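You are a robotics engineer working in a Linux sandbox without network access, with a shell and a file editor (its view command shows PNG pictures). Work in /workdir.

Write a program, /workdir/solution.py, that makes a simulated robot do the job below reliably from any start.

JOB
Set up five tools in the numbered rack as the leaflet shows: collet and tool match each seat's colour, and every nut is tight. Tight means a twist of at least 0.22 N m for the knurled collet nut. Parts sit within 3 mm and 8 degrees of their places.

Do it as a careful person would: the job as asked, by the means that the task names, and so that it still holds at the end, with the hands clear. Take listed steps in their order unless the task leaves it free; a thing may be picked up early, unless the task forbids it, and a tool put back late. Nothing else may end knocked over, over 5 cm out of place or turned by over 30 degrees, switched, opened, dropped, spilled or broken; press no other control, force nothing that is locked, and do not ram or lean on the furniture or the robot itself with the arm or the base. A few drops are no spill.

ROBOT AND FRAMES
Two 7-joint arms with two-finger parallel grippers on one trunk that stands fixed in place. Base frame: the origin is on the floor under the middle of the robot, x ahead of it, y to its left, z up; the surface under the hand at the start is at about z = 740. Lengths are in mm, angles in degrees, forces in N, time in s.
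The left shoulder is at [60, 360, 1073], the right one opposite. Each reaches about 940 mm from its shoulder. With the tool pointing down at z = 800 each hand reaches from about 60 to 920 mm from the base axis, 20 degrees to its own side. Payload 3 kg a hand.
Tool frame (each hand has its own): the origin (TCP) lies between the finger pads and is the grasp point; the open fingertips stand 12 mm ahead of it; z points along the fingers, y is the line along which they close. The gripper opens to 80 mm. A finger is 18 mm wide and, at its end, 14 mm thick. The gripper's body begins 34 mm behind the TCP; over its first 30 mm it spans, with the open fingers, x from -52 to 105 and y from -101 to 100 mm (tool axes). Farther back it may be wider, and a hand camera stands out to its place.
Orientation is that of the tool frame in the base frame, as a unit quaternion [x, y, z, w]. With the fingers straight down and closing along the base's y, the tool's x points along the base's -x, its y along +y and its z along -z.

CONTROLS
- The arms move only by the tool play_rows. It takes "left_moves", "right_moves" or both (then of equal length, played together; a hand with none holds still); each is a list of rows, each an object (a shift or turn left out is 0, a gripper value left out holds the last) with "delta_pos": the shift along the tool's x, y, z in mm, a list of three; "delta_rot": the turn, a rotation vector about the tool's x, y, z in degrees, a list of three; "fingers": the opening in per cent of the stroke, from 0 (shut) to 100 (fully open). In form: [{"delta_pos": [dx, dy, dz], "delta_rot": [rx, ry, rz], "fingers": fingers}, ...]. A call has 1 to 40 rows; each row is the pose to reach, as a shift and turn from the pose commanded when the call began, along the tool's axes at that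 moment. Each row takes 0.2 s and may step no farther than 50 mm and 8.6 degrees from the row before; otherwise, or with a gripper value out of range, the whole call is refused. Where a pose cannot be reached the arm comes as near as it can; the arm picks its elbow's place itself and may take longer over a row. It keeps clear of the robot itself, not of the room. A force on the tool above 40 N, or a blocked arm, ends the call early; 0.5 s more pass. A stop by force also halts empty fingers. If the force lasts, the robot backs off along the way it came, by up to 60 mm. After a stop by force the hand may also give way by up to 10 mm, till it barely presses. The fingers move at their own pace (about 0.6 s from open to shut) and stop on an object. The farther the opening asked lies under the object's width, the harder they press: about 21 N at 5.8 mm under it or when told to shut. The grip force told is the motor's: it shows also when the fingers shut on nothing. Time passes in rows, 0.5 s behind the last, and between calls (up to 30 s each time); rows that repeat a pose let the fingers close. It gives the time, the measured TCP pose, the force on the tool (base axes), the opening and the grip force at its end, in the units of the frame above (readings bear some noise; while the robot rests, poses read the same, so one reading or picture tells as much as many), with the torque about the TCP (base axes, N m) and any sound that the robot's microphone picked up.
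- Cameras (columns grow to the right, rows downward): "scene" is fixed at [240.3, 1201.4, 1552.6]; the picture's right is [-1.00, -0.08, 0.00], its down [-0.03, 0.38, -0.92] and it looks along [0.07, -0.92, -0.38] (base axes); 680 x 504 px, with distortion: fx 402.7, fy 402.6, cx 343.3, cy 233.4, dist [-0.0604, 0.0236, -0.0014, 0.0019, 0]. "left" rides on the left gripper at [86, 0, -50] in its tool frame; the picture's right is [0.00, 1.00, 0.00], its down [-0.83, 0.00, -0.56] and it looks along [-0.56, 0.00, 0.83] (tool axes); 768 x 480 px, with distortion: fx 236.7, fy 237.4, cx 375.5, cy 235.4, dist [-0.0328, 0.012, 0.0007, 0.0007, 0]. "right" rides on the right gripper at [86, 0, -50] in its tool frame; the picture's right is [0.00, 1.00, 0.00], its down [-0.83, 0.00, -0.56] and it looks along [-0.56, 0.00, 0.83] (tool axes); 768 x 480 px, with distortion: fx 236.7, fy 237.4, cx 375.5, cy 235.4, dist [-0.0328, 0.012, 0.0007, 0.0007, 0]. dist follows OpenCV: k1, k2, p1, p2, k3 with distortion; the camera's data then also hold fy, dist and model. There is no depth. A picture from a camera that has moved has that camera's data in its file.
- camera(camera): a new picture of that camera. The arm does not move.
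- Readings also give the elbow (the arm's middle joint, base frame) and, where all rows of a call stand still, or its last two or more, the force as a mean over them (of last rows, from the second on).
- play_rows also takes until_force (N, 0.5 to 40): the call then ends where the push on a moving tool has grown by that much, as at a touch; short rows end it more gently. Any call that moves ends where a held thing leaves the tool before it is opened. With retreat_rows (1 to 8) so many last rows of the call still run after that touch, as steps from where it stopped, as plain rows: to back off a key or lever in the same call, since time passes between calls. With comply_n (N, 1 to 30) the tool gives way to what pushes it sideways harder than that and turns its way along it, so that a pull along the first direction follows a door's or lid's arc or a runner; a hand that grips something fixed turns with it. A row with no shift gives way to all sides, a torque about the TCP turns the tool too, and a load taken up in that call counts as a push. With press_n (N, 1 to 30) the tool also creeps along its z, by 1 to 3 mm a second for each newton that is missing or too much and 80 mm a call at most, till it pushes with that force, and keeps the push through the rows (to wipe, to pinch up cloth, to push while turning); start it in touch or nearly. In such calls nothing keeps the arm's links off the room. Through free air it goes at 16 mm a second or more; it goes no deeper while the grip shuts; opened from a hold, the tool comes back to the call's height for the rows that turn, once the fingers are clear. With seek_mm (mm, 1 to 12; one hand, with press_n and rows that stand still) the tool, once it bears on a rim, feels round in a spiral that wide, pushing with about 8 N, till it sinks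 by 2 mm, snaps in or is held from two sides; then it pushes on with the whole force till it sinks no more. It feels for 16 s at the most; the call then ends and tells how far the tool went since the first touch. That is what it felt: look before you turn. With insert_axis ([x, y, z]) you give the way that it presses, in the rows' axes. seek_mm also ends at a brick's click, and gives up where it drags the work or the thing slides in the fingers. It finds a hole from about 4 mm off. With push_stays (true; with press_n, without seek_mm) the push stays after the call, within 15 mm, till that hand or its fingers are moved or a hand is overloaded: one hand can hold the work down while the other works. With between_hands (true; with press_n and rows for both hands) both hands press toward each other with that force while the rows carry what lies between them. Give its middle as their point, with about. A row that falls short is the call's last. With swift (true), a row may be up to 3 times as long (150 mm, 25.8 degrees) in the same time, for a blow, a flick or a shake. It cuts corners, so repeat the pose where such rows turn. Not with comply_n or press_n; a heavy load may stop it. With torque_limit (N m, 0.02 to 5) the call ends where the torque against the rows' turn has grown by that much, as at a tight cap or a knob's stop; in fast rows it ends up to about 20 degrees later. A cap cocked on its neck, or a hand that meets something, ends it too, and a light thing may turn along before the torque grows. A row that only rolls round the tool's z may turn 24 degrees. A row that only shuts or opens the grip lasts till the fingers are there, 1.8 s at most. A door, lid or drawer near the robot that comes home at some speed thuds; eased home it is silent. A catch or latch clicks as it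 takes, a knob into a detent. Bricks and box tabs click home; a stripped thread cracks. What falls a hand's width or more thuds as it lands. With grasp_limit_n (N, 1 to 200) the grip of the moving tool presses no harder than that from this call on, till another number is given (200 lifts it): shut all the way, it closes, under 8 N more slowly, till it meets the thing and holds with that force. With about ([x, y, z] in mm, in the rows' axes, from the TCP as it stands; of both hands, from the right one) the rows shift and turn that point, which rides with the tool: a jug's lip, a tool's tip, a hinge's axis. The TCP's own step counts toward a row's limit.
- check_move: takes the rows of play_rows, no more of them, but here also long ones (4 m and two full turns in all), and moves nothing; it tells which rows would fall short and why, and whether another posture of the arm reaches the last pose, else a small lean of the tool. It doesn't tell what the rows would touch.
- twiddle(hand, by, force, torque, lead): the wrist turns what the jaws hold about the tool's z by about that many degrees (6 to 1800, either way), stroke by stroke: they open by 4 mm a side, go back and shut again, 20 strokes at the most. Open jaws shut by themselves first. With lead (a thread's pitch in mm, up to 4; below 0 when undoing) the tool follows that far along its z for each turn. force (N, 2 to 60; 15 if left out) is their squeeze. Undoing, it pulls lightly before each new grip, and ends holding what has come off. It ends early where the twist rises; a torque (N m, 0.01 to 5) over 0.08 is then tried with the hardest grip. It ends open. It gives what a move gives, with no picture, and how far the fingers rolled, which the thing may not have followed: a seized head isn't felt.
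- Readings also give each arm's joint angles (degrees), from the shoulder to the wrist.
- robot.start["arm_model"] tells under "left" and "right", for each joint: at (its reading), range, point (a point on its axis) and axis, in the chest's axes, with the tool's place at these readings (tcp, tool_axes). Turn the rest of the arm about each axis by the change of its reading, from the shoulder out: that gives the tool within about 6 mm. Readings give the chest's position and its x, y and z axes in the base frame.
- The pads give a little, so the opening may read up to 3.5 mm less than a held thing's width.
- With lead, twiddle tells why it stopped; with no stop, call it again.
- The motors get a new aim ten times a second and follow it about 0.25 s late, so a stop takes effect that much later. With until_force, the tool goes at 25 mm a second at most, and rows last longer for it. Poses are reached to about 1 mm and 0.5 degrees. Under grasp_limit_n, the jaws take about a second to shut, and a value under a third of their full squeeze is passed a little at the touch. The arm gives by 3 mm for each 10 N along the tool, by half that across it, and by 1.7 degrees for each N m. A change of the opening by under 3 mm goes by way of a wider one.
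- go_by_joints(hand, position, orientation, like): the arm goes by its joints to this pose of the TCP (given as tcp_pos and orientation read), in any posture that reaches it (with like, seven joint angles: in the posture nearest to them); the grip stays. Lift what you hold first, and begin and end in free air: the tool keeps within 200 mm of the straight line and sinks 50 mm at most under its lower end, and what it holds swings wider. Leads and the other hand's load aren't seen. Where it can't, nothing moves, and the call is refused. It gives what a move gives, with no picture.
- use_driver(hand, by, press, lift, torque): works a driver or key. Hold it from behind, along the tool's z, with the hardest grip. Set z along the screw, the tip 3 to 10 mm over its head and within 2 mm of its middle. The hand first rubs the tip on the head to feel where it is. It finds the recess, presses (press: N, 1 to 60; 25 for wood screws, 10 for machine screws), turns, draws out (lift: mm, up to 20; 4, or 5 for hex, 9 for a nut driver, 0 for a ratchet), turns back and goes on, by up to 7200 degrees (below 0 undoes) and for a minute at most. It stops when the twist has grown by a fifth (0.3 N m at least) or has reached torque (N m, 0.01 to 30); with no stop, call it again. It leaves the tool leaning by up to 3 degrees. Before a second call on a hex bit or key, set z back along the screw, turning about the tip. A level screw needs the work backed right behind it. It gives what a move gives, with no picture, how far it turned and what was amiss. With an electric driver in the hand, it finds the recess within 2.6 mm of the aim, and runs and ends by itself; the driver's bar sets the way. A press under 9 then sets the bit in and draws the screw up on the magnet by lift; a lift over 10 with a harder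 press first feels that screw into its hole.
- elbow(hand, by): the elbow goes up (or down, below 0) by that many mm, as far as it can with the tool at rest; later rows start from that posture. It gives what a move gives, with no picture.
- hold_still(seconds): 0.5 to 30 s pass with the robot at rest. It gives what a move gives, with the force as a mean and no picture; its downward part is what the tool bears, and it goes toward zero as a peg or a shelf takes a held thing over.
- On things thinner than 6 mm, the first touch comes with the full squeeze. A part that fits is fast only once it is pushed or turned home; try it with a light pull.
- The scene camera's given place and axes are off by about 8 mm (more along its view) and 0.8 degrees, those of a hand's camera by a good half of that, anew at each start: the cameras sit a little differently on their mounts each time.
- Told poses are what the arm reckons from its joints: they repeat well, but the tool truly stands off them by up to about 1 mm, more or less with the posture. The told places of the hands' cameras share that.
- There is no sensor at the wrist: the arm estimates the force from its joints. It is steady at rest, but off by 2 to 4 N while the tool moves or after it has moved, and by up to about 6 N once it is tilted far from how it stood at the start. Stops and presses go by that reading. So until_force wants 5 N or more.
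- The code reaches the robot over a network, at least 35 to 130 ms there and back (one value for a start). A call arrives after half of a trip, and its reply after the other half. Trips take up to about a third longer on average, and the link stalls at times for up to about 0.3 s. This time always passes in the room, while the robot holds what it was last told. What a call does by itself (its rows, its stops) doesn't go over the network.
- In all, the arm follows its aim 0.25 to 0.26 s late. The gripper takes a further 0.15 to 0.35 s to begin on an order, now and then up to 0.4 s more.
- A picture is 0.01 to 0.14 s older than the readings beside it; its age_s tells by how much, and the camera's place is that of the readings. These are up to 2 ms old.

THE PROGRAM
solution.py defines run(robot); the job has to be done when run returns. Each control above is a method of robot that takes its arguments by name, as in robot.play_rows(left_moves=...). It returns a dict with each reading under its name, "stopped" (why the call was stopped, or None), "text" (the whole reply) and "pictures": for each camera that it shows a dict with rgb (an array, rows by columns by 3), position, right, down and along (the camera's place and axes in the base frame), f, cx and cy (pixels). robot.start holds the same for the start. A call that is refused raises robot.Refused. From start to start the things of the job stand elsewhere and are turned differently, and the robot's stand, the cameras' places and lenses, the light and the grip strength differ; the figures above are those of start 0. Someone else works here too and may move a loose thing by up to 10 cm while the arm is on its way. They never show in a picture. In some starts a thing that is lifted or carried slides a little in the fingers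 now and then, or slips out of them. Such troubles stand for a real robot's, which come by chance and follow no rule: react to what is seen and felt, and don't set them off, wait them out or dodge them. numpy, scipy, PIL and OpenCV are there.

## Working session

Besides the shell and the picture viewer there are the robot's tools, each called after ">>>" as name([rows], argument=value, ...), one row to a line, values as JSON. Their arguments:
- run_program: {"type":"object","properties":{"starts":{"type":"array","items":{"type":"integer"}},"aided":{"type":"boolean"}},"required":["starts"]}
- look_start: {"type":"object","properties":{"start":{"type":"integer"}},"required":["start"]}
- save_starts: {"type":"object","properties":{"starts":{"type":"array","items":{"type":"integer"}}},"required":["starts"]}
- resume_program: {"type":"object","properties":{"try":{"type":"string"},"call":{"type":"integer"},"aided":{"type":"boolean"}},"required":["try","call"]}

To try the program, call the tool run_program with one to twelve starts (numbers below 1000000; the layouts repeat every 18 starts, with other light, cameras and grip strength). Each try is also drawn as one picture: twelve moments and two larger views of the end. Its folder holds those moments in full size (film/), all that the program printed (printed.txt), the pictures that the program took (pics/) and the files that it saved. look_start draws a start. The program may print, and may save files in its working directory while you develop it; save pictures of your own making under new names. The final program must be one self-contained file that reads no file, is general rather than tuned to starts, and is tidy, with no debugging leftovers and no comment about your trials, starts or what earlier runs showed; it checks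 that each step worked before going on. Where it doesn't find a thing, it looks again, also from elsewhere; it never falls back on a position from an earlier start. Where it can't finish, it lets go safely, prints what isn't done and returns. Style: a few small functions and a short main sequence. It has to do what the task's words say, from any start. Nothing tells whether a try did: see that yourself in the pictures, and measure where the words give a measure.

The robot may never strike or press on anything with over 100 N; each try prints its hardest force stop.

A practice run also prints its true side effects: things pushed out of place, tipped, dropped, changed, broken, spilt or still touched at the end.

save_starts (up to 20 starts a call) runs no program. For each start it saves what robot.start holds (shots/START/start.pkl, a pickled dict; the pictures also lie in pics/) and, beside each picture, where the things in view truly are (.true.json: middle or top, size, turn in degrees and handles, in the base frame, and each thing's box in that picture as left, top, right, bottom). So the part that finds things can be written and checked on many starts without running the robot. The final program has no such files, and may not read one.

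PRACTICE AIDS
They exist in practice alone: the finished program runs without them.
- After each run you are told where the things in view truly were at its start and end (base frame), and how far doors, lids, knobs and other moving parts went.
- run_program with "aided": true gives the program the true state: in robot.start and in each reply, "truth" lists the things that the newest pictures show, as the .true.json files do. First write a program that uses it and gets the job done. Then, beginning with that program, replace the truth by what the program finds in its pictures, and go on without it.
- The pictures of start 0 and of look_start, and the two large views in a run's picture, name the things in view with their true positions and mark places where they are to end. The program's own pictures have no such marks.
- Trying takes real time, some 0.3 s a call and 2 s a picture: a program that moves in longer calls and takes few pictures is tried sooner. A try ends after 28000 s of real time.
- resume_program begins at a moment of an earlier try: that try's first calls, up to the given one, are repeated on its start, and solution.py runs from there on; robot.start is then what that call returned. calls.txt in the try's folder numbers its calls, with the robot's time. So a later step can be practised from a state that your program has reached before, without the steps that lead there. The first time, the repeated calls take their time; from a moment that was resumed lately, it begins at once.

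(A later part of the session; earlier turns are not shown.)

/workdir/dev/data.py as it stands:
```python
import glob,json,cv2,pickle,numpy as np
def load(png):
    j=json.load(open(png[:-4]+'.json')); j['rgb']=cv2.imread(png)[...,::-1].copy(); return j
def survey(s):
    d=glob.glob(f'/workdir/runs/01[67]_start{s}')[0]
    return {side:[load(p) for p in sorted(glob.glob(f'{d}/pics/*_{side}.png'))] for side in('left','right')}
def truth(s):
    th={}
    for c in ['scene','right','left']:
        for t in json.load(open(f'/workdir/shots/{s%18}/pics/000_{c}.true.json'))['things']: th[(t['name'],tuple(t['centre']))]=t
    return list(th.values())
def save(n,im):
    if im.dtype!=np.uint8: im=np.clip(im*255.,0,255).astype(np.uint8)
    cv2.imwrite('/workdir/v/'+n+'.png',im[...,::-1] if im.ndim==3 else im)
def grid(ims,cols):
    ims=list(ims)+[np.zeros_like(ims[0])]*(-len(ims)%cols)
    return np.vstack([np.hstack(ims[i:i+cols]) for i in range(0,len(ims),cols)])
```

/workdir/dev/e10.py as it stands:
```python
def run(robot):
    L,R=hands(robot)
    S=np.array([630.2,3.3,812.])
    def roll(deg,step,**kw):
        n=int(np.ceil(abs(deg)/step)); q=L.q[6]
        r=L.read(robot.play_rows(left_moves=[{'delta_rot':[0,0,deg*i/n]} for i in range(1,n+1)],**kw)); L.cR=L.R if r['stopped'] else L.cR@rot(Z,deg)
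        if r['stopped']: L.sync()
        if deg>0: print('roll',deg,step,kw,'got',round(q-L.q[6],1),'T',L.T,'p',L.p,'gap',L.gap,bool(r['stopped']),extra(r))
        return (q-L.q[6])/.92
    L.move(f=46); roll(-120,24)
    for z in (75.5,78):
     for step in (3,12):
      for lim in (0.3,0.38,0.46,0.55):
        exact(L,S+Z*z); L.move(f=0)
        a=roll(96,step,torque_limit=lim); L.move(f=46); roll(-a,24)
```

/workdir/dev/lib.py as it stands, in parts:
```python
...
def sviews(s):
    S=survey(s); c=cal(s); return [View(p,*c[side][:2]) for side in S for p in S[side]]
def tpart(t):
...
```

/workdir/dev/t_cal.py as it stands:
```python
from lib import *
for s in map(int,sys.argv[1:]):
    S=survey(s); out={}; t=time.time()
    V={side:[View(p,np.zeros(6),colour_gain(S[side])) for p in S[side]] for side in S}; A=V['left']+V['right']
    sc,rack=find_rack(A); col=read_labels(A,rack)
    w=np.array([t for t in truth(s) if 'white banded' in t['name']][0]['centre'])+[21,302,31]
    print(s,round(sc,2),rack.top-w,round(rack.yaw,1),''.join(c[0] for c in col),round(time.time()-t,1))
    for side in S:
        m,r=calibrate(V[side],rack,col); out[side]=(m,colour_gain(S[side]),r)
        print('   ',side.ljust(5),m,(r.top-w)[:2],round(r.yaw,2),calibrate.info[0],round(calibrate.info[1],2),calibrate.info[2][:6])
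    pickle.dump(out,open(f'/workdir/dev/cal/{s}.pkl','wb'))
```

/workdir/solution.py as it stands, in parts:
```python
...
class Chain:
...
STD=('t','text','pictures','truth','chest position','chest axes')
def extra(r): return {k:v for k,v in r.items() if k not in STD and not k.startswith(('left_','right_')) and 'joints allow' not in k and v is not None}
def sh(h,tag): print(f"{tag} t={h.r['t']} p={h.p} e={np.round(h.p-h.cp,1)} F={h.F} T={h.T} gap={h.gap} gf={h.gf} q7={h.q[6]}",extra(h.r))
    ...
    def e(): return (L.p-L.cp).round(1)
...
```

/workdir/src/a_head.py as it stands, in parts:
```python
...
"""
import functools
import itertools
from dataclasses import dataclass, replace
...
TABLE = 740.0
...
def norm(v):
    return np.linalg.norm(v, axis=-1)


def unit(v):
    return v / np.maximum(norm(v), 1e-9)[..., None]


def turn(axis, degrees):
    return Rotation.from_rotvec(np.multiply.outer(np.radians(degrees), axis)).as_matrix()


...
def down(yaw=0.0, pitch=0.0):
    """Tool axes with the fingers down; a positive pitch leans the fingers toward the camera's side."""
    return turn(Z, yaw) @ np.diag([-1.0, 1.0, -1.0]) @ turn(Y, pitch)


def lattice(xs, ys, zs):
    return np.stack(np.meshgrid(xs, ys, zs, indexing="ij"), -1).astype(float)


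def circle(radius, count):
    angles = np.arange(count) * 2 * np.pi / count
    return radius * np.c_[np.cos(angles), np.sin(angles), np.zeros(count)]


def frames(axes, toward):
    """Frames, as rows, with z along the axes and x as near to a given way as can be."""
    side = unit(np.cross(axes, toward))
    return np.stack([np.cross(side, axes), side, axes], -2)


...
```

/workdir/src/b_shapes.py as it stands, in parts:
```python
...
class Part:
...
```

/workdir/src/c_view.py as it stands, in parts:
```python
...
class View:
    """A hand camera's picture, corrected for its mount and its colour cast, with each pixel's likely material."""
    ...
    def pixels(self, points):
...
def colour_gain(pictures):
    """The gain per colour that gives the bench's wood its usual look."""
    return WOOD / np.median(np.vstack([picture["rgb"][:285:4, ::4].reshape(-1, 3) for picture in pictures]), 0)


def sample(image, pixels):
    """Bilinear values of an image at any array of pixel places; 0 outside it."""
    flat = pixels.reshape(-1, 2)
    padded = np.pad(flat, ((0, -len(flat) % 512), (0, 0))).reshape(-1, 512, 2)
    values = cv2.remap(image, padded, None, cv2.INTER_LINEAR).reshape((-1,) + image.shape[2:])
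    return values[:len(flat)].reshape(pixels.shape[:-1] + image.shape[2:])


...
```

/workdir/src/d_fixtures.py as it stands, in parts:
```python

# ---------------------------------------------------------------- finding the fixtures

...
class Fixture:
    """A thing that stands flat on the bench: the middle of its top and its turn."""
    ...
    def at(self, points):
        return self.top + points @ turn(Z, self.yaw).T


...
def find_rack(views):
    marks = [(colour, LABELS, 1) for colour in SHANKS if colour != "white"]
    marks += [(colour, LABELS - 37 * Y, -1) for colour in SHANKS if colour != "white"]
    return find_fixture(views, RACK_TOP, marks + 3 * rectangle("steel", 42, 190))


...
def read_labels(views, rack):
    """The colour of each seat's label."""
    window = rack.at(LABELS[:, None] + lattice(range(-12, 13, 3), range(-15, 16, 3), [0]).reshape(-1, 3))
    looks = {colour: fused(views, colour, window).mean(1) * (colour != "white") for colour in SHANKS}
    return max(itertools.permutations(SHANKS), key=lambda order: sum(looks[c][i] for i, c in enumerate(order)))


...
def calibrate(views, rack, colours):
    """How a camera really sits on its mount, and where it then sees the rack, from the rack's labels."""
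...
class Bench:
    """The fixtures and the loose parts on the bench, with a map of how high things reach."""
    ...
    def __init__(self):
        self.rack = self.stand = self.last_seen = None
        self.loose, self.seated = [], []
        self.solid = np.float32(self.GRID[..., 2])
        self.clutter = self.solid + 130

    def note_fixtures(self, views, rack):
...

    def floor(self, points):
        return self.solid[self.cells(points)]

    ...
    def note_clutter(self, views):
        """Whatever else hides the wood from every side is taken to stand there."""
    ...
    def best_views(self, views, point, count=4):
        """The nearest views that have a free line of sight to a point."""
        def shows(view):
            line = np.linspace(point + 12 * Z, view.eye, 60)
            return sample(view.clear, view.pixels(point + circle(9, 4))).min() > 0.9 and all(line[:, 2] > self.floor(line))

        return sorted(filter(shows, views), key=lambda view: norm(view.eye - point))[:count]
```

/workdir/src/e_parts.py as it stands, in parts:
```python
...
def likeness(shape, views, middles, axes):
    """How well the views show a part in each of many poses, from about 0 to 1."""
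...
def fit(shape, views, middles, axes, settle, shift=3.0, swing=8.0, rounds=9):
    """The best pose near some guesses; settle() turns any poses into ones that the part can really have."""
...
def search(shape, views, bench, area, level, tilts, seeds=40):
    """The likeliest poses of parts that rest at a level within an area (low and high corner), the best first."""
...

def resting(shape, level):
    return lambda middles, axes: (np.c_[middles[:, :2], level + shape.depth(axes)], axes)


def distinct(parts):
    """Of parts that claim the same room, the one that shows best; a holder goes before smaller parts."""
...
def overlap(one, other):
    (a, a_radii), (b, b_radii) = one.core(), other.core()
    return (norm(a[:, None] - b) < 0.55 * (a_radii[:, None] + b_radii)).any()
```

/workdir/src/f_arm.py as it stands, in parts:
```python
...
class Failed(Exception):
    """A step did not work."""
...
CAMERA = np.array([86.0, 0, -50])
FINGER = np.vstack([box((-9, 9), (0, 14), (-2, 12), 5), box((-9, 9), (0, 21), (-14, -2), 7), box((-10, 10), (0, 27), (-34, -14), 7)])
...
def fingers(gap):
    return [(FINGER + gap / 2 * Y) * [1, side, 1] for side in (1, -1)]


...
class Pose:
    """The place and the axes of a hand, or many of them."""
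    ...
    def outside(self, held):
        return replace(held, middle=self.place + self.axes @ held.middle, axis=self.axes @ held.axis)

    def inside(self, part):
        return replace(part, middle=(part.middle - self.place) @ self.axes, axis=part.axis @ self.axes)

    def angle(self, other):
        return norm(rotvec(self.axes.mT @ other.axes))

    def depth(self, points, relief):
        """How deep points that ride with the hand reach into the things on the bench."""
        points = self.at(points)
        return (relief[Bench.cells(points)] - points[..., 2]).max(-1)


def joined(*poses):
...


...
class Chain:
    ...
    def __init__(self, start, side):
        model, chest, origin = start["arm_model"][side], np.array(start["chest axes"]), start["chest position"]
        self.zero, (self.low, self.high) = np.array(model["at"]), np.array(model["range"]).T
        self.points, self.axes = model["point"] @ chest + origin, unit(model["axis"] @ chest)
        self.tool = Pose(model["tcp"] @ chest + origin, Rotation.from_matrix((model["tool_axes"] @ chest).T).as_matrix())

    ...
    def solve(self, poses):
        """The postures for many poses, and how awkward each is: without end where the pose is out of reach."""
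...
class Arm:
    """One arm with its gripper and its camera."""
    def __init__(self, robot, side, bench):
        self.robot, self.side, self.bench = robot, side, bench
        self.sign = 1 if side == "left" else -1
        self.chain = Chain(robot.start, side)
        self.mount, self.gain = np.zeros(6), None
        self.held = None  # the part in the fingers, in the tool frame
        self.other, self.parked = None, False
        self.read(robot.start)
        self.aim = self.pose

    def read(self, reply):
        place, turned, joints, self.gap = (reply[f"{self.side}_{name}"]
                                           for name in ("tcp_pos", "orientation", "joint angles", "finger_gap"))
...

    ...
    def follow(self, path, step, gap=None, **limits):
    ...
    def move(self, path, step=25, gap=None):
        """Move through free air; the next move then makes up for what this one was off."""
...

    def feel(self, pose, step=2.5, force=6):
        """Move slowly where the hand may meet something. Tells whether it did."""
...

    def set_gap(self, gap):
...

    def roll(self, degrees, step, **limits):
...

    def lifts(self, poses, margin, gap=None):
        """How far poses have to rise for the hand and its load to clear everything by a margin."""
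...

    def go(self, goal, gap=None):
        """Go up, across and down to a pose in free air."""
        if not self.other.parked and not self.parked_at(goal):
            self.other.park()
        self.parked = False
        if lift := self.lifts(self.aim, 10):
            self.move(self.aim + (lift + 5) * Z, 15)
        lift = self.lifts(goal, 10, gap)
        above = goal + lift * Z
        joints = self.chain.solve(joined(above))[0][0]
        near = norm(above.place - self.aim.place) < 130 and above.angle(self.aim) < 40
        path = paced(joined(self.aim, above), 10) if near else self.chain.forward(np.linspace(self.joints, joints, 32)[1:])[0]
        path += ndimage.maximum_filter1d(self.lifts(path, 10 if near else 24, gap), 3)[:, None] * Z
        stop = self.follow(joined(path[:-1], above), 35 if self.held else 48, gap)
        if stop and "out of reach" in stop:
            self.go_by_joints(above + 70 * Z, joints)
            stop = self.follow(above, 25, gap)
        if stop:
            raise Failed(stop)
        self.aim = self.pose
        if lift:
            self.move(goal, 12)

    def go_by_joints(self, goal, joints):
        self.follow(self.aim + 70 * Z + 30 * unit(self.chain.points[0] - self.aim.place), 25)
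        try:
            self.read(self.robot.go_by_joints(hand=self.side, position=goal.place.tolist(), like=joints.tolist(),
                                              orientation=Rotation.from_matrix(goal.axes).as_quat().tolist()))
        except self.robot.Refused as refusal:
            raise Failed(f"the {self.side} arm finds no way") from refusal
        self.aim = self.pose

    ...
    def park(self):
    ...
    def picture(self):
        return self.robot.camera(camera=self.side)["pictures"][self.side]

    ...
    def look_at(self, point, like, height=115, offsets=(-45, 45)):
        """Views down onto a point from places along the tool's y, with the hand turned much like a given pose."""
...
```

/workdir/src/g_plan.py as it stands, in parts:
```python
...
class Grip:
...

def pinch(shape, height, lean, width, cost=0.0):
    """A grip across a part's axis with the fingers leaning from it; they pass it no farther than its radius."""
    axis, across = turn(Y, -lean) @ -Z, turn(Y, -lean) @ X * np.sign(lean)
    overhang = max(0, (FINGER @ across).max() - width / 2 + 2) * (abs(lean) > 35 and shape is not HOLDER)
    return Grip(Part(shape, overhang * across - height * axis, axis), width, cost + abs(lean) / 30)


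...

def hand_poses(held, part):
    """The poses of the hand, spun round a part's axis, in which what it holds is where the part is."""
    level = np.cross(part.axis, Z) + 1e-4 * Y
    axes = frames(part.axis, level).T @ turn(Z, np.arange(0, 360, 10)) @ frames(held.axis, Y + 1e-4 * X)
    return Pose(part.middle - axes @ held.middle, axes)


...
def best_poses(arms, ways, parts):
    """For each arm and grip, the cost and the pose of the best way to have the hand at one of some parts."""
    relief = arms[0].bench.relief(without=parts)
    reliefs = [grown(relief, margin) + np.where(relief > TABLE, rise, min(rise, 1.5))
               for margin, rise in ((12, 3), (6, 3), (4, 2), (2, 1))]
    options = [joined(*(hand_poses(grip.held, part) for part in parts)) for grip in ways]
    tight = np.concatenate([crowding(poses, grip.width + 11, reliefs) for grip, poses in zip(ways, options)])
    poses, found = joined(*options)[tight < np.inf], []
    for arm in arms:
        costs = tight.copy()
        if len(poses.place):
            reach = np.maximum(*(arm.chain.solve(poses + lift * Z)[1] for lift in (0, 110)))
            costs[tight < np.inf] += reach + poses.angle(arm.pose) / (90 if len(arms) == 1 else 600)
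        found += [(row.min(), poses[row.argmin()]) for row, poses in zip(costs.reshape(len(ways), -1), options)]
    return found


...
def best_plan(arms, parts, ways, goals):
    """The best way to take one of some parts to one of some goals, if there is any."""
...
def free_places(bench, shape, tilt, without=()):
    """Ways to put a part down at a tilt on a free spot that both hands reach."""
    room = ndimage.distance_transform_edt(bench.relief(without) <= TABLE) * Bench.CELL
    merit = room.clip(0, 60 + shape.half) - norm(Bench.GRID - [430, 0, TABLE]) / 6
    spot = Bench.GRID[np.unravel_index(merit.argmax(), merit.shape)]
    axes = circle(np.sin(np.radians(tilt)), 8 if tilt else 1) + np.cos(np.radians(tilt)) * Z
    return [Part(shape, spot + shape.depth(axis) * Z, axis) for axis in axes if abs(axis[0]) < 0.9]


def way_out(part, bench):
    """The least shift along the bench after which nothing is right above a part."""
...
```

View /workdir/v/a.png

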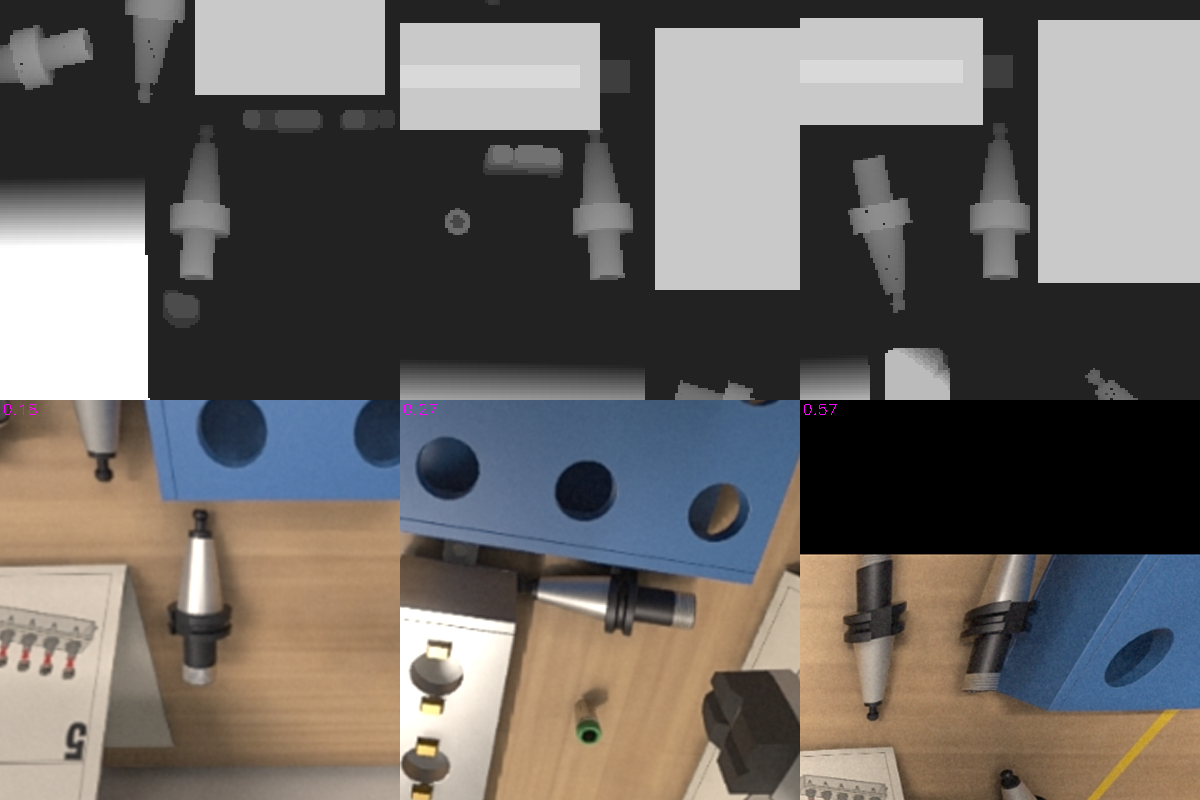

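```bash
cd /workdir && python - <<'EOF'
p='/workdir/src/g_plan.py'; s=open(p).read()
a=s.index('def pinch('); b=s.index('def hand_poses(')
s=s[:a]+'''def pinch(shape, height, lean, width, cost=0.0, shallow=False):
    """A grip across a part's axis with the fingers leaning from it; a shallow one keeps them off the bench under it."""
    axis, across = turn(Y, -lean) @ -Z, turn(Y, -lean) @ X * np.sign(lean)
    overhang = shallow * max(0, (FINGER @ across).max() - width / 2 + 2)
    return Grip(Part(shape, overhang * across - height * axis, axis), width, cost + abs(lean) / 30)


def grips(shape):
    """The grips with which a part can be put into its place."""
    if shape is HOLDER:
        return [pinch(shape, 48, lean, 24.5, 0.4 * (lean > 0)) for lean in range(-90, 91, 10)]
    bite, width = (7.5, 33) if shape is NUT else (10, 18.4) if shape in COLLETS.values() else (26, 2 * shape.radii.max())
    return [pinch(shape, shape.half - bite + (FINGER @ turn(Y, -lean) @ Z).max(), lean, width, 0.3 * (lean < 0) + abs(lean) / 30)
            for lean in range(-40, 51, 10)]


def spare_grips(shape):
    """Further grips, with which a part can be taken to a better spot."""
    if shape is HOLDER:
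        rims = [turn(X, roll) @ turn(Z, half_turn) for roll in (-14, -7, 0, 7, 14) for half_turn in (0, 180)]
        return ([Grip(Part(shape, axes @ [0, -15.5, 29], axes @ Y), 18, 3 + 10 * abs(axes[2, 1])) for axes in rims]
                + [pinch(shape, 14, side * lean, 45.5) for side in (1, -1) for lean in range(60, 121, 15)])
    return [pinch(shape, 3, side * lean, 2 * shape.radii.max(), 1, True) for side in (1, -1) for lean in range(45, 136, 15)]


'''+s[b:]
s=s.replace("for lift in (0, 110)","for lift in (0, 60)").replace(" for axis in axes if abs(axis[0]) < 0.9]"," for axis in axes]")
open(p,'w').write(s)
p='/workdir/src/f_arm.py'; s=open(p).read()
s=s.replace('''        if lift := self.lifts(self.aim, 10):
            self.move(self.aim + (lift + 5) * Z, 15)
        lift = self.lifts(goal, 10, gap)
        above = goal + lift * Z
''','''        if lift := self.lifts(self.aim, 8):
            self.move(self.raised(self.aim, lift + 5), 15)
        lift = self.lifts(goal, 10, gap)
        above = self.raised(goal, lift)
''')
s=s.replace('''    def go(self, goal, gap=None):
        """Go up, across and down to a pose in free air."""''','''    def raised(self, pose, lift):
        """A pose lifted, and drawn in as far as the arm's length asks for."""
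        poses = joined(*(pose + lift * Z + pull * unit(self.chain.points[0] - pose.place) for pull in range(0, 60, 4)))
        return poses[(self.chain.solve(poses)[1] < np.inf).argmax()]

    def go(self, goal, gap=None):
        """Go up, across and down to a pose, or as near above it as there is ample room."""''')
s=s.replace('''        self.aim = self.pose
        if lift:
            self.move(goal, 12)
''','''        self.aim = self.pose
''')
s=s.replace('''        lift = self.lifts(goal, 10, gap)
        above = self.raised(goal, lift)
''','''        above = self.raised(goal, self.lifts(goal, 10, gap))
''')
s=s.replace("self.follow(self.aim + 70 * Z + 30 * unit(self.chain.points[0] - self.aim.place), 25)","self.follow(self.raised(self.aim, 70), 25)").replace("self.go_by_joints(above + 70 * Z, joints)","self.go_by_joints(self.raised(above, 70), joints)")
open(p,'w').write(s)
p='/workdir/src/e_parts.py'; s=open(p).read()
s=s.replace('''def resting(''','''def refit(part, views, reach=6):
    """A resting part's pose as close views show it."""
    shape, swing = part.shape, 6 * (abs(part.axis[2]) < 0.999)
    middles = part.middle + lattice(*[np.arange(-reach, reach + 1, 1.5)] * 2, [0]).reshape(-1, 3)
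    settle = resting(shape, part.middle[2] - shape.depth(part.axis))
    part = fit(shape, views, middles, np.tile(part.axis, (len(middles), 1)), settle, 1.5, swing)
    return centred(part, views, lattice(*[np.linspace(-1.5, 1.5, 13)] * 2, [0]).reshape(-1, 3))


def centred(part, views, shifts):
    """The part at the middle of those shifts that the views support best."""
    scores = likeness(part.shape, views, part.middle + shifts, np.tile(part.axis, (len(shifts), 1)))
    weights = (scores - scores.max() + 0.04).clip(0)
    return replace(part, middle=part.middle + weights @ shifts / weights.sum(), score=scores.max())


def resting(''')
open(p,'w').write(s)
EOF
cat > src/h_look.py <<'EOF'


# ---------------------------------------------------------------- looking round

SHAPES = [HOLDER, NUT, *COLLETS.values(), *TOOLS.values()]
SURE = 0.42  # the least likeness of a part that is really there


def shoot(arm, stations):
    """Pictures from stations: the camera's place, and the hand's yaw and pitch."""
    pictures = []
    for eye, yaw, pitch in stations:
        axes = down(yaw * arm.sign, pitch)
        arm.go(Pose(eye - axes @ CAMERA, axes), gap=80)
        pictures.append(arm.picture())
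    return pictures


def sweep(arm, shift=0):
    """Pictures of an arm's half of the bench."""
    places = [(450, 150), (450, 370), (450, 590), (740, 590), (740, 370), (740, 150)]
    stations = [(np.array([x, y * arm.sign, 1040]) + shift, -80, 15) for x, y in places]
    return shoot(arm, stations + [(np.array([600, 300 * arm.sign, 1040]) + shift, 0, 10)])


def survey(arms, bench):
    """Find the rack, tune the cameras on it and map the bench. Tells the colours of the seats."""
    pictures = {arm: sweep(arm) for arm in arms}
    for shift in (-70 * Z, 60 * X, None):
        views = [View(picture, arm.mount, colour_gain(pictures[arm])) for arm in arms for picture in pictures[arm]]
        score, rack = find_rack(views)
        print("rack", score, rack)  # DEV
        if score > 1:
            break
        if shift is None:
            raise Failed("the rack is not to be seen")
        pictures = {arm: pictures[arm] + sweep(arm, shift) for arm in arms}
    colours, racks, views = read_labels(views, rack), [], []
    for arm in arms[::-1]:
        near = rack.at(np.array([-33, arm.sign * 60, 0]))
        stations = [([0, 0, 220], -80, 10), ([-100, 0, 160], 0, 0), ([50, 0, 180], 0, 30), ([0, 0, 220], 70, 10)]
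        arm.gain = colour_gain(pictures[arm])
        pictures[arm] += shoot(arm, [(near + offset, yaw, pitch) for offset, yaw, pitch in stations])
        own = [View(picture, arm.mount, arm.gain) for picture in pictures[arm]]
        rack = find_rack(own[-4:])[1]
        colours = read_labels(own[-4:], rack)
        arm.mount, rack = calibrate(own, rack, colours)
        print("calibrated", arm.side, arm.mount, rack, colours, calibrate.info)  # DEV
        racks, views = racks + [rack], views + own
    bench.note_fixtures(views, Fixture(np.mean([rack.top for rack in racks], 0), np.mean([rack.yaw for rack in racks])))
    print("fixtures", bench.info)  # DEV
    note_parts(bench, views, SHAPES, bench.area(), fallen=False)
    bench.note_clutter(views)
    return colours


def note_parts(bench, views, shapes, area, fallen):
    """Replace what is known of some kinds of loose parts in an area by what the views show there."""
    found = [part for part in bench.loose
             if part.shape not in shapes or not all((area[0] < part.middle[:2]) & (part.middle[:2] < area[1]))]
    for shape in shapes:
        if shape in TOOLS.values():
            found += search(shape, views, bench, around(bench.stand.top, 130), TABLE + 4, (0,))
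        if fallen or shape is HOLDER:
            levels = (TABLE, bench.stand.top[2], RACK_TOP) if fallen else (TABLE,)
            found += [part for level in levels for part in search(shape, views, bench, area, level, shape.rests)]
        if shape is not HOLDER and 0 in shape.rests:
            found += [replace(part, score=part.score + 0.03) for part in search(shape, views, bench, area, TABLE, (0,))]
    found = distinct([part for part in found if part.score > SURE and not bench.rules_out(part)])
    bench.loose = [part for shape in SHAPES for part in [part for part in found if part.shape is shape][:bench.lacks(shape)]]
    for part in bench.loose:
        bench.clutter[norm(Bench.GRID[..., :2] - part.middle[:2]) < part.shape.half + 22] = TABLE
    print("parts", *(f"\n   {p.shape.name} {p.middle} {p.axis} {p.score:.2f} {p in bench.loose}" for p in found if p.shape in shapes))  # DEV


def around(point, reach):
    return point[:2] - reach, point[:2] + reach


def hunt(arms, bench, shape):
    """Look for missing parts of a kind: near where one was last seen, or else all over the bench."""
    spot, bench.last_seen = bench.last_seen, None
    if spot is None:
        shift = RANDOM.uniform([-50, -60, -60], [20, 60, 0])
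        views, area = [View(picture, arm.mount, arm.gain) for arm in arms for picture in sweep(arm, shift)], bench.area()
    else:
        arm = min(arms, key=lambda arm: norm(arm.chain.points[0] - spot))
        middle = np.r_[spot[:2].clip([400, -560], [700, 560]), 1000]
        stations = [([-70, 0, 0], 0, 8), ([70, 0, 0], 0, 25), ([30, -60, 0], -70, 15), ([30, 60, 0], -70, 15)]
        pictures = shoot(arm, [(middle + offset, yaw, pitch) for offset, yaw, pitch in stations])
        views, area = [View(picture, arm.mount, arm.gain) for picture in pictures], around(spot, 170)
    note_parts(bench, views, [shape], area, fallen=True)


def inspect(arm, part, like):
    """Look closely at a loose part; tells where it is."""
    bench, tall = arm.bench, part.shape is HOLDER
    views = arm.look_at(part.at(part.shape.mark[1]), like, 150 if tall else 125)
    seen = refit(part, bench.best_views(views, part.at(part.shape.mark[1])) or views)
    print(f"inspect {part.shape.name} {seen.middle} {seen.axis} {seen.score:.2f} moved {seen.middle - part.middle}", TRUE(arm, seen))  # DEV
    bench.loose.remove(part)
    if seen.score < SURE:
        bench.last_seen = part.middle
        bench.mirages.append(part)
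        raise Failed(f"the {part.shape.name} is not where it was seen")
    bench.loose.append(seen)
    return seen


def check_hold(arm, swing=12):
    """Look at the part in the fingers. Tells whether it has slid or swung there."""
    held, pose, view = arm.held, arm.pose, arm.view()

    def between_fingers(middles, axes):
        side = pose.axes[:, 1]
        return middles - np.outer((middles - pose.place) @ side, side), unit(axes - np.outer(axes @ side, side))

    turns = pose.axes @ turn(Y, np.arange(-swing, swing + 1, 3))
    middles = np.vstack([pose.place + turns @ held.at(slide) for slide in np.arange(-12, 7, 1.5)])
    seen = fit(held.shape, [view], middles, np.resize(turns @ held.axis, middles.shape), between_fingers, 0.7, 2)
    known = pose.outside(held)
    before = likeness(held.shape, [view], known.middle[None], known.axis[None])[0]
    moved = seen.score > before + 0.06
    print(f"hold {held.shape.name} {before:.2f} {seen.score:.2f} end {(seen.at(-held.shape.half) - known.at(-held.shape.half)) @ pose.axes} lean {LEAN(held):.1f} {LEAN(pose.inside(seen)):.1f} gap {arm.gap}", TRUE(arm, seen if moved else known))  # DEV
    if moved:
        arm.held = pose.inside(seen)
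    return moved


def slot_twist(view, holder, rack):
    """How far a holder that stands in a seat has its slots turned from the seat's keys."""
    twists = np.arange(-90, 90, 0.5)
    strips = lattice([-11.5, -10, 10, 11.5, -7, -5.5, -2, 2, 5.5, 7], np.r_[-20.5:-17:1, 17.5:21:1], [24.5])[:, :, 0]
    points = holder.middle + strips @ turn(Z, rack.yaw + twists).mT[:, None]
    light = sample(view.log, view.pixels(points)).mean((2, 3))
    contrast = ndimage.gaussian_filter1d(light[:, 4:].mean(1) - light[:, :4].mean(1), 4, mode="wrap")
    print("slot", twists[contrast.argmax()], contrast.max())  # DEV
    return twists[contrast.argmax()]


def rise(arm, part):
    """How far above its place a part is, as the hand that has just left it sees it."""
    seen = centred(part, [arm.view()], np.arange(-6, 25, 0.5)[:, None] * Z)
    print(f"rise {part.shape.name} {seen.middle[2] - part.middle[2]:.1f} {seen.score:.2f}", TRUE(arm, part))  # DEV
    return seen.middle[2] - part.middle[2] if seen.score > 0.3 else np.inf
EOF
cat > src/i_job.py <<'EOF'


# ---------------------------------------------------------------- handling the parts

ON_KEYS, ON_THREAD = 7.0, 4.0  # how far above its place a holder or a nut rests before it is turned


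def upward(pose):
    """The way up that keeps a part midway between the fingers."""
    return unit(Z - pose.axes[2, 1] * pose.axes[:, 1])


def take(plan):
    """Grip a part and lift it clear."""
    arm, part, pose, bench = plan.arm, plan.part, plan.pose, plan.arm.bench
    arm.go(pose + 40 * upward(pose), gap=plan.grip.width + 11)
    arm.move(pose + max(arm.aim.place[2] - pose.place[2] - 25, 30) * upward(pose), 12)
    if arm.feel(pose, 5, 8) and norm(arm.pose.place - pose.place) > 3:
        arm.move(pose + 40 * upward(pose), 12)
        raise Failed(f"the hand met something on its way to the {part.shape.name}")
    arm.set_gap(0)
    print(f"take {part.shape.name} {arm.side} width {plan.grip.width} gap {arm.gap} lean {LEAN(plan.grip.held):.0f} cost {plan.cost:.1f} off {(arm.pose.place - pose.place) @ pose.axes} q {arm.joints}")  # DEV
    if not -4.5 - 5 * (plan.grip.width > 40) < arm.gap - plan.grip.width < 3:
        let_go(arm, plan.grip.width)
        raise Failed(f"the fingers did not get hold of the {part.shape.name}")
    bench.loose.remove(part)
    arm.held = replace(plan.grip.held, middle=plan.grip.held.middle + (pose.place - arm.pose.place) @ pose.axes * [1, 0, 1])
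    if part.axis[2] < 0.5 and (shift := way_out(part, bench)).any():
        arm.feel(joined(pose + 4 * Z, pose + 4 * Z + shift), 5, 15)
    arm.feel(arm.aim + 20 * Z, 5, 20)
    arm.move(arm.raised(arm.aim, 130 if plan.grip.width == 24.5 else 40), 15)


def let_go(arm, width=0):
    arm.held = None
    arm.set_gap(max(arm.gap, width) + 11)
    arm.move(arm.raised(arm.aim + 25 * upward(arm.aim), 20), 12)


def placing(arm, goals):
    """The best pose of the hand for putting what it holds at one of some goals."""
    cost, pose = best_poses([arm], [Grip(arm.held, arm.gap)], goals)[0]
    if cost == np.inf:
        raise Failed(f"the {arm.held.shape.name} can't be put there as it lies in the fingers")
    return pose


def put_down(arm, goals):
    pose = placing(arm, goals)
    arm.go(pose + 20 * Z)
    arm.feel(pose + 12 * Z, 5, 10)
    arm.feel(pose)
    arm.bench.loose.append(pose.outside(arm.held))
    let_go(arm)


def fetch(arms, bench, goal):
    """Pick up a part for a goal, by way of a better spot if need be. Tells which arm holds it."""
    shape = goal.shape
    for _ in range(4):
        parts = [part for part in bench.loose if part.shape is shape]
        if bench.last_seen is not None or not parts:
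            hunt(arms, bench, shape)
            continue
        for ways, goals in routes(arms, bench, goal):
            if plan := best_plan(arms, parts, ways, goals):
                break
        else:
            bench.last_seen = parts[0].middle
            raise Failed(f"no hand can get at the {shape.name}")
        seen = inspect(plan.arm, plan.part, plan.pose)
        if plan := best_plan([plan.arm], [seen], ways, goals):
            take(plan)
            if goal in goals:
                return plan.arm
            put_down(plan.arm, goals)
    raise Failed(f"no {shape.name} could be picked up")


def routes(arms, bench, goal):
    """Grips and goals for a part: its own place first, then spots from which it can be taken there, then any."""
    shape = goal.shape
    yield grips(shape), [goal]
    ways = spare_grips(shape) + grips(shape) * (shape is not HOLDER)
    places = free_places(bench, shape, 90 if shape is HOLDER else min(shape.rests))
    costs = [plan.cost if (plan := best_plan(arms, [place], grips(shape), [goal])) else np.inf for place in places]
    yield ways, [place for place, cost in zip(places, costs) if cost <= min(costs) + 1]
    yield ways, free_places(bench, shape, 90)


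def insert(arm, goal, depth, target=None):
    """Lower the part in the hand to its goal, into or over a target that it meets a depth above it."""
    for nudge in np.vstack([np.zeros((2, 3)), circle(1.2, 4)]):
        pose = placing(arm, [goal])
        if target:
            seen = refit(target, arm.look_at(target.at(target.shape.half), pose), 3)
            print(f"target {seen.shape.name} {seen.middle} {seen.score:.2f} moved {seen.middle - target.middle}", TRUE(arm, seen))  # DEV
            if seen.score > 0.3:
                target.middle, goal = seen.middle, replace(goal, middle=np.r_[seen.middle[:2], goal.middle[2]])
        for _ in range(3):
            pose = placing(arm, [goal]) + nudge
            arm.go(pose + (depth + 14) * Z)
            if not check_hold(arm, 30):
                break
        arm.move(pose + (depth + 4) * Z, 10)
        met = arm.feel(pose, 4 if depth > 40 else 2.5, 9 if goal.shape is HOLDER else 6)
        print(f"insert {goal.shape.name} met {met} off {arm.pose.place - pose.place} q {arm.joints}")  # DEV
        if arm.pose.place[2] - pose.place[2] < 6:
            return let_go(arm)
        arm.move(pose + (depth + 14) * Z, 10)
    raise Failed(f"the {goal.shape.name} does not go in")


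def turn_onto_keys(arms, holder):
    """Turn a holder that stands on its seat's keys till its slots take them."""
    grip = pinch(HOLDER, 52, 0, 24.5)
    standing, rack = replace(holder, middle=holder.middle + ON_KEYS * Z), arms[0].bench.rack
    for nudge in np.vstack([np.zeros((2, 3)), circle(1.0, 4)]):
        arm, pose = overhead(arms, standing.at(52), 0)
        view = arm.look_at(standing.at(61), pose, 105, (0,))[0]
        seen = refit(standing, [view], 3)
        print(f"on keys {seen.middle - standing.middle} {seen.score:.2f}", TRUE(arm, seen))  # DEV
        if seen.score < 0.3:
            raise Failed("the holder is not in its seat")
        twist = slot_twist(view, seen, rack)
        start = Pose(seen.at(52), turn(Z, twist / 2) @ pose.axes)
        end = Pose(pose.place + nudge, turn(Z, -twist / 2) @ pose.axes)
        arm.go(start + 30 * Z, gap=grip.width + 14)
        arm.feel(start, 5, 8)
        arm.set_gap(0)
        arm.follow(joined(start + 4 * Z, end + 4 * Z), 12)
        met = arm.feel(end + -(ON_KEYS + 1) * Z, 2, 9)
        print(f"turned gap {arm.gap} met {met} off {arm.pose.place - end.place}")  # DEV
        let_go(arm, grip.width)
        if rise(arm, holder) < 3:
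            return
    raise Failed("the holder does not drop onto the keys")


def overhead(arms, point, wrist):
    """The arm that best reaches a point from straight above, and its pose there with the wrist joint at an angle."""
    poses = joined(*(Pose(point, down(yaw)) for yaw in range(0, 360, 5)))
    arm = min(arms, key=lambda arm: max(norm(arm.chain.points[0] - point), 760) + 10 * arm.parked)
    return arm, poses[abs(arm.chain.solve(poses)[0][:, 6] - wrist).argmin()]


def tighten(arms, nut):
    """Screw a nut down in strokes of the wrist till it holds against the hardest twist that the fingers can give."""
    arm, pose = overhead(arms, nut.at(NUT.half + 7.8), 95)
    arm.go(pose + 50 * Z, gap=46)
    arm.move(pose + 22 * Z, 12)
    arm.feel(pose, 4)
    holds = 0
    for stroke in range(14):
        arm.set_gap(0)
        if not 29 < arm.gap < 37:
            break
        before = arm.joints[6]
        stop = arm.roll(280, 12, torque_limit=0.25 if stroke < 9 else 0.18)
        turned = before - arm.joints[6]
        print(f"stroke gap {arm.gap} turned {turned:.0f} off {arm.pose.place - pose.place} {stop and stop[:70]}")  # DEV
        holds = holds + 1 if stop and (turned < 70 or not holds) else 0
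        if holds == 2:
            arm.roll(45, 4)
            break
        arm.set_gap(46)
        arm.roll(arm.joints[6] - before, 23)
        arm.move(Pose(pose.place, frames(-Z, arm.aim.axes[:, 0]).T), 10)
    let_go(arm, 35)
    if holds < 2 or rise(arm, nut) > 3:
        raise Failed("the nut does not come tight")


# ---------------------------------------------------------------- the steps of the leaflet

def place_of(shape, seat):
    above_rack = -5 if shape is HOLDER else 58 if shape is NUT else 50 if shape in COLLETS.values() else 71.5
    return Part(shape, seat + above_rack * Z, Z)


def fit_holder(arms, bench, seat, colour):
    holder = place_of(HOLDER, seat)
    if not bench.stack(seat):
        goal = replace(holder, middle=holder.middle + ON_KEYS * Z)
        arm = fetch(arms, bench, goal)
        check_hold(arm, 90)
        insert(arm, goal, 66)
        bench.seated.append(holder)
    turn_onto_keys(arms, holder)


def drop_in(arms, bench, part, depth):
    goal = replace(part, middle=part.middle + 2.5 * Z)
    arm = fetch(arms, bench, goal)
    target = bench.stack(part.middle)[-1]
    insert(arm, goal, depth - 2.5, target)
    part.middle[:2] = target.middle[:2]
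    if rise(arm, part) > 3:
        bench.last_seen = part.middle
        raise Failed(f"the {part.shape.name} is not home")
    bench.seated.append(part)


def fit_collet(arms, bench, seat, colour):
    drop_in(arms, bench, place_of(COLLETS[colour], seat), 22)


def fit_tool(arms, bench, seat, colour):
    drop_in(arms, bench, place_of(TOOLS[colour], seat), 32)


def fit_nut(arms, bench, seat, colour):
    collet, *above = bench.stack(seat)[1:]
    if above[-1].shape is not NUT:
        goal = place_of(NUT, seat + (ON_THREAD + 0.5) * Z)
        insert(fetch(arms, bench, goal), goal, 58, collet)
        bench.seated.append(place_of(NUT, np.r_[collet.middle[:2], seat[2]]))
    tighten(arms, bench.stack(seat)[-1])


def empty_hands(arms, bench):
    """Put down on a free spot whatever a hand still holds."""
    for arm in arms:
        for tilt in arm.held.shape.rests[::-1 if arm.held.shape is HOLDER else 1] if arm.held else ():
            with contextlib.suppress(Failed):
                if arm.held and tilt < 180:
                    put_down(arm, free_places(bench, arm.held.shape, tilt))


def persist(step, arms, bench, seat, colour):
    """Try a step till it has worked."""
    for tries_left in range(7, -1, -1):
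        try:
            CHECKPOINT(step, arms, bench, seat, colour)  # DEV
            return step(arms, bench, seat, colour)
        except Failed as failure:
            print(f"{colour} seat: {failure}")
            empty_hands(arms, bench)
            if not tries_left:
                raise


def run(robot):
    bench = Bench()
    arms = left, right = Arm(robot, "left", bench), Arm(robot, "right", bench)
    left.other, right.other = right, left
    try:
        colours = survey(arms, bench)
        for step in (fit_holder, fit_collet, fit_tool, fit_nut):
            for seat, colour in reversed(list(zip(bench.rack.at(SEATS), colours))):
                persist(step, arms, bench, seat, colour)
        print("All five tools are set up and their nuts are tight.")
    except Failed as failure:
        print(f"Not done: {failure}. Still to fit:", ", ".join(f"{bench.lacks(s)} x {s.name}" for s in SHAPES if bench.lacks(s)))
    for arm in arms:
        with contextlib.suppress(Failed):
            arm.park()
EOF
python - <<'EOF'
p='/workdir/src/a_head.py'; s=open(p).read()
s=s.replace("import functools\n","import contextlib\nimport functools\n"); open(p,'w').write(s)
p='/workdir/src/d_fixtures.py'; s=open(p).read()
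s=s.replace("        self.loose, self.seated = [], []\n","        self.loose, self.seated, self.mirages = [], [], []\n")
s=s.replace('''    def floor(self, points):''','''    def area(self):
        return np.array([260, self.rack.top[1] - 620]), np.array([990, self.rack.top[1] + 530])

    def stack(self, seat):
        return [part for part in self.seated if norm((part.middle - seat)[:2]) < 20]

    def lacks(self, shape):
        return (len(SEATS) if shape in (HOLDER, NUT) else 1) - sum(part.shape is shape for part in self.seated)

    def rules_out(self, part):
        """Whether a part would be in a seated one, or where close looks have twice shown that there is none."""
        denials = sum(other.shape is part.shape and norm(other.middle - part.middle) < 10 for other in self.mirages)
        return denials > 1 or any(overlap(part, other) for other in self.seated)

    def floor(self, points):''')
open(p,'w').write(s)
EOF
cat > dev/wrap.py <<'EOF'


import pickle, time, traceback, glob
np.set_printoptions(suppress=True, precision=2, linewidth=220)
def LEAN(h): return np.degrees(np.arctan2(h.axis[0], -h.axis[2]))
def TRUE(arm, part):
    words = part.shape.name.split()
    c = [t for t in arm.robot.truth or [] if words[0] in t['name'] and (len(words) == 1 or ('collet' in t['name']) == (words[1] == 'collet'))]
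    if not c: return ''
    t = min(c, key=lambda t: norm(np.array(t['centre']) - part.middle)); e = part.middle - t['centre']
    return f"| err {e.round(1)} tilt {t.get('tilt')}" if norm(e) < 60 else '| far'
class Proxy:
    def __init__(s, robot, n=0): s.r, s.n, s.start, s.Refused, s.truth, s.t = robot, n, robot.start, robot.Refused, None, 0
    def __getattr__(s, name):
        def call(**kw):
            s.n += 1; r = getattr(s.r, name)(**kw); s.t = r.get('t', s.t)
            if name == 'camera': s.truth = r.get('truth'); print(f'[{s.n}]', end=' ')
            else: s.last = r
            x = {k: str(v)[:150] for k, v in r.items() if k not in ('t', 'text', 'pictures', 'truth', 'chest position', 'chest axes') and not k.startswith(('left_', 'right_')) and 'joints allow' not in k and v is not None}
            if (x and not ('torque_limit' in kw)) or name == 'go_by_joints': print(f'  !! [{s.n}] {name}', x)
            return r
        return call
class Pk(pickle.Pickler):
    def persistent_id(s, o):
        if isinstance(o, Shape): return 'S' + o.name
        if isinstance(o, Proxy): return 'R'
        if isinstance(o, type) and globals().get(o.__name__) is o: return 'C' + o.__name__
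def CHECKPOINT(step, arms, bench, seat, colour):
    r = arms[0].robot; print(f'\n== {step.__name__} {colour} call {r.n} t {r.t:.0f} real {time.time() - T0:.0f}')
    with open(f'state{r.n}.pkl', 'wb') as f: Pk(f).dump((step.__name__, arms, bench, colour))
real_run = run
def run(robot):
    global T0, survey, persist
    T0 = time.time(); r = Proxy(robot)
    try:
        if 'arm_model' in robot.start and not RESUME: return real_run(r)
        class Up(pickle.Unpickler):
            def persistent_load(s, i): return r if i == 'R' else globals()[i[1:]] if i[0] == 'C' else next(x for x in SHAPES if x.name == i[1:])
        r.n = RESUME[1]; name, arms, bench, colour = Up(open(f'/workdir/runs/{RESUME[0]}/state{r.n}.pkl', 'rb')).load()
        todo = [(s, seat, c) for s in (fit_holder, fit_collet, fit_tool, fit_nut) for seat, c in reversed(list(zip(bench.rack.at(SEATS), SHANKS)))]
        k = [(s.__name__, c) for s, _, c in todo].index((name, colour))
        if 'EXPERIMENT' in globals(): return EXPERIMENT(arms, bench, todo[k:])
        for s, seat, c in todo[k:k + RESUME[2]]: persist(s, arms, bench, seat, c)
    except Exception: print(traceback.format_exc()[-1500:])
    finally: print('\n' + ' ' * 1500 + f'\nend t {r.t:.0f} real {time.time() - T0:.0f}')
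EOF
cat > build.sh <<'EOF'
#!/bin/bash
# build.sh final | build.sh dev [try call nsteps [experiment.py]]
cd /workdir
if [ "$1" = final ]; then cat src/*.py | grep -v '# DEV' > solution.py
else { cat src/*.py dev/wrap.py; if [ -n "$2" ]; then echo "RESUME = ('$2', $3, $4)"; [ -n "$5" ] && cat $5; else echo "RESUME = None"; fi; } > solution.py; fi
python -c "exec(open('solution.py').read())" && wc -l solution.py
EOF
chmod +x build.sh; ./build.sh dev
cd dev; python - <<'EOF'
from lib import *
class Rb: pass
rb=Rb(); rb.start=pickle.load(open(f'/workdir/shots/1/start.pkl','rb')); a=Arm(rb,'left',Bench())
d=unit(np.array([733.2,-322.1,0]))
P=joined(*(Pose(np.array([60,360,955.])+r*d,down()) for r in (780,790,795,800,805,810)))
t=time.time(); print(a.chain.solve(P),time.time()-t)
S=survey(1); print(find_rack([View(p,np.zeros(6),colour_gain(S[k])) for k in S for p in S[k]])[0])
EOF
grep -A1 '^v' ../runs/016_start1/printed.txt | grep '^\[' | head -14
```

```text
1332 solution.py
(array([[23.67, 52.57,  0.12, 55.04, -0.11, 72.39, 23.74],
       [23.68, 56.79,  0.11, 47.53, -0.1 , 75.68, 23.73],
       [23.69, 59.59,  0.1 , 42.51, -0.09, 77.9 , 23.73],
       [23.7 , 63.84,  0.09, 34.82, -0.08, 81.34, 23.72],
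       [23.73, 68.32,  0.02, 26.76, -0.02, 84.63, 23.7 ],
       [23.73, 64.7 , -0.  , 33.49, -0.  , 81.39, 23.7 ]]), array([0.05, 0.42, 0.67,  inf,  inf,  inf])) 0.00865030288696289Traceback (most recent call last):
  File "<stdin>", line 7, in <module>
TypeError: survey() missing 1 required positional argument: 'bench'
```

```bash
cd /workdir/dev && sed -i 's/def survey(s)/def old_survey(s)/' data.py && sed -i 's/S=survey(s)/S=old_survey(s)/' lib.py t_cal.py && python - <<'EOF'
from lib import *
for s in (1,6,16):
    S=old_survey(s); print(find_rack([View(p,np.zeros(6),colour_gain(S[k])) for k in S for p in S[k]])[0])
EOF
```

```text
2.327056974172592
2.2074679881334305
2.346029967069626
```

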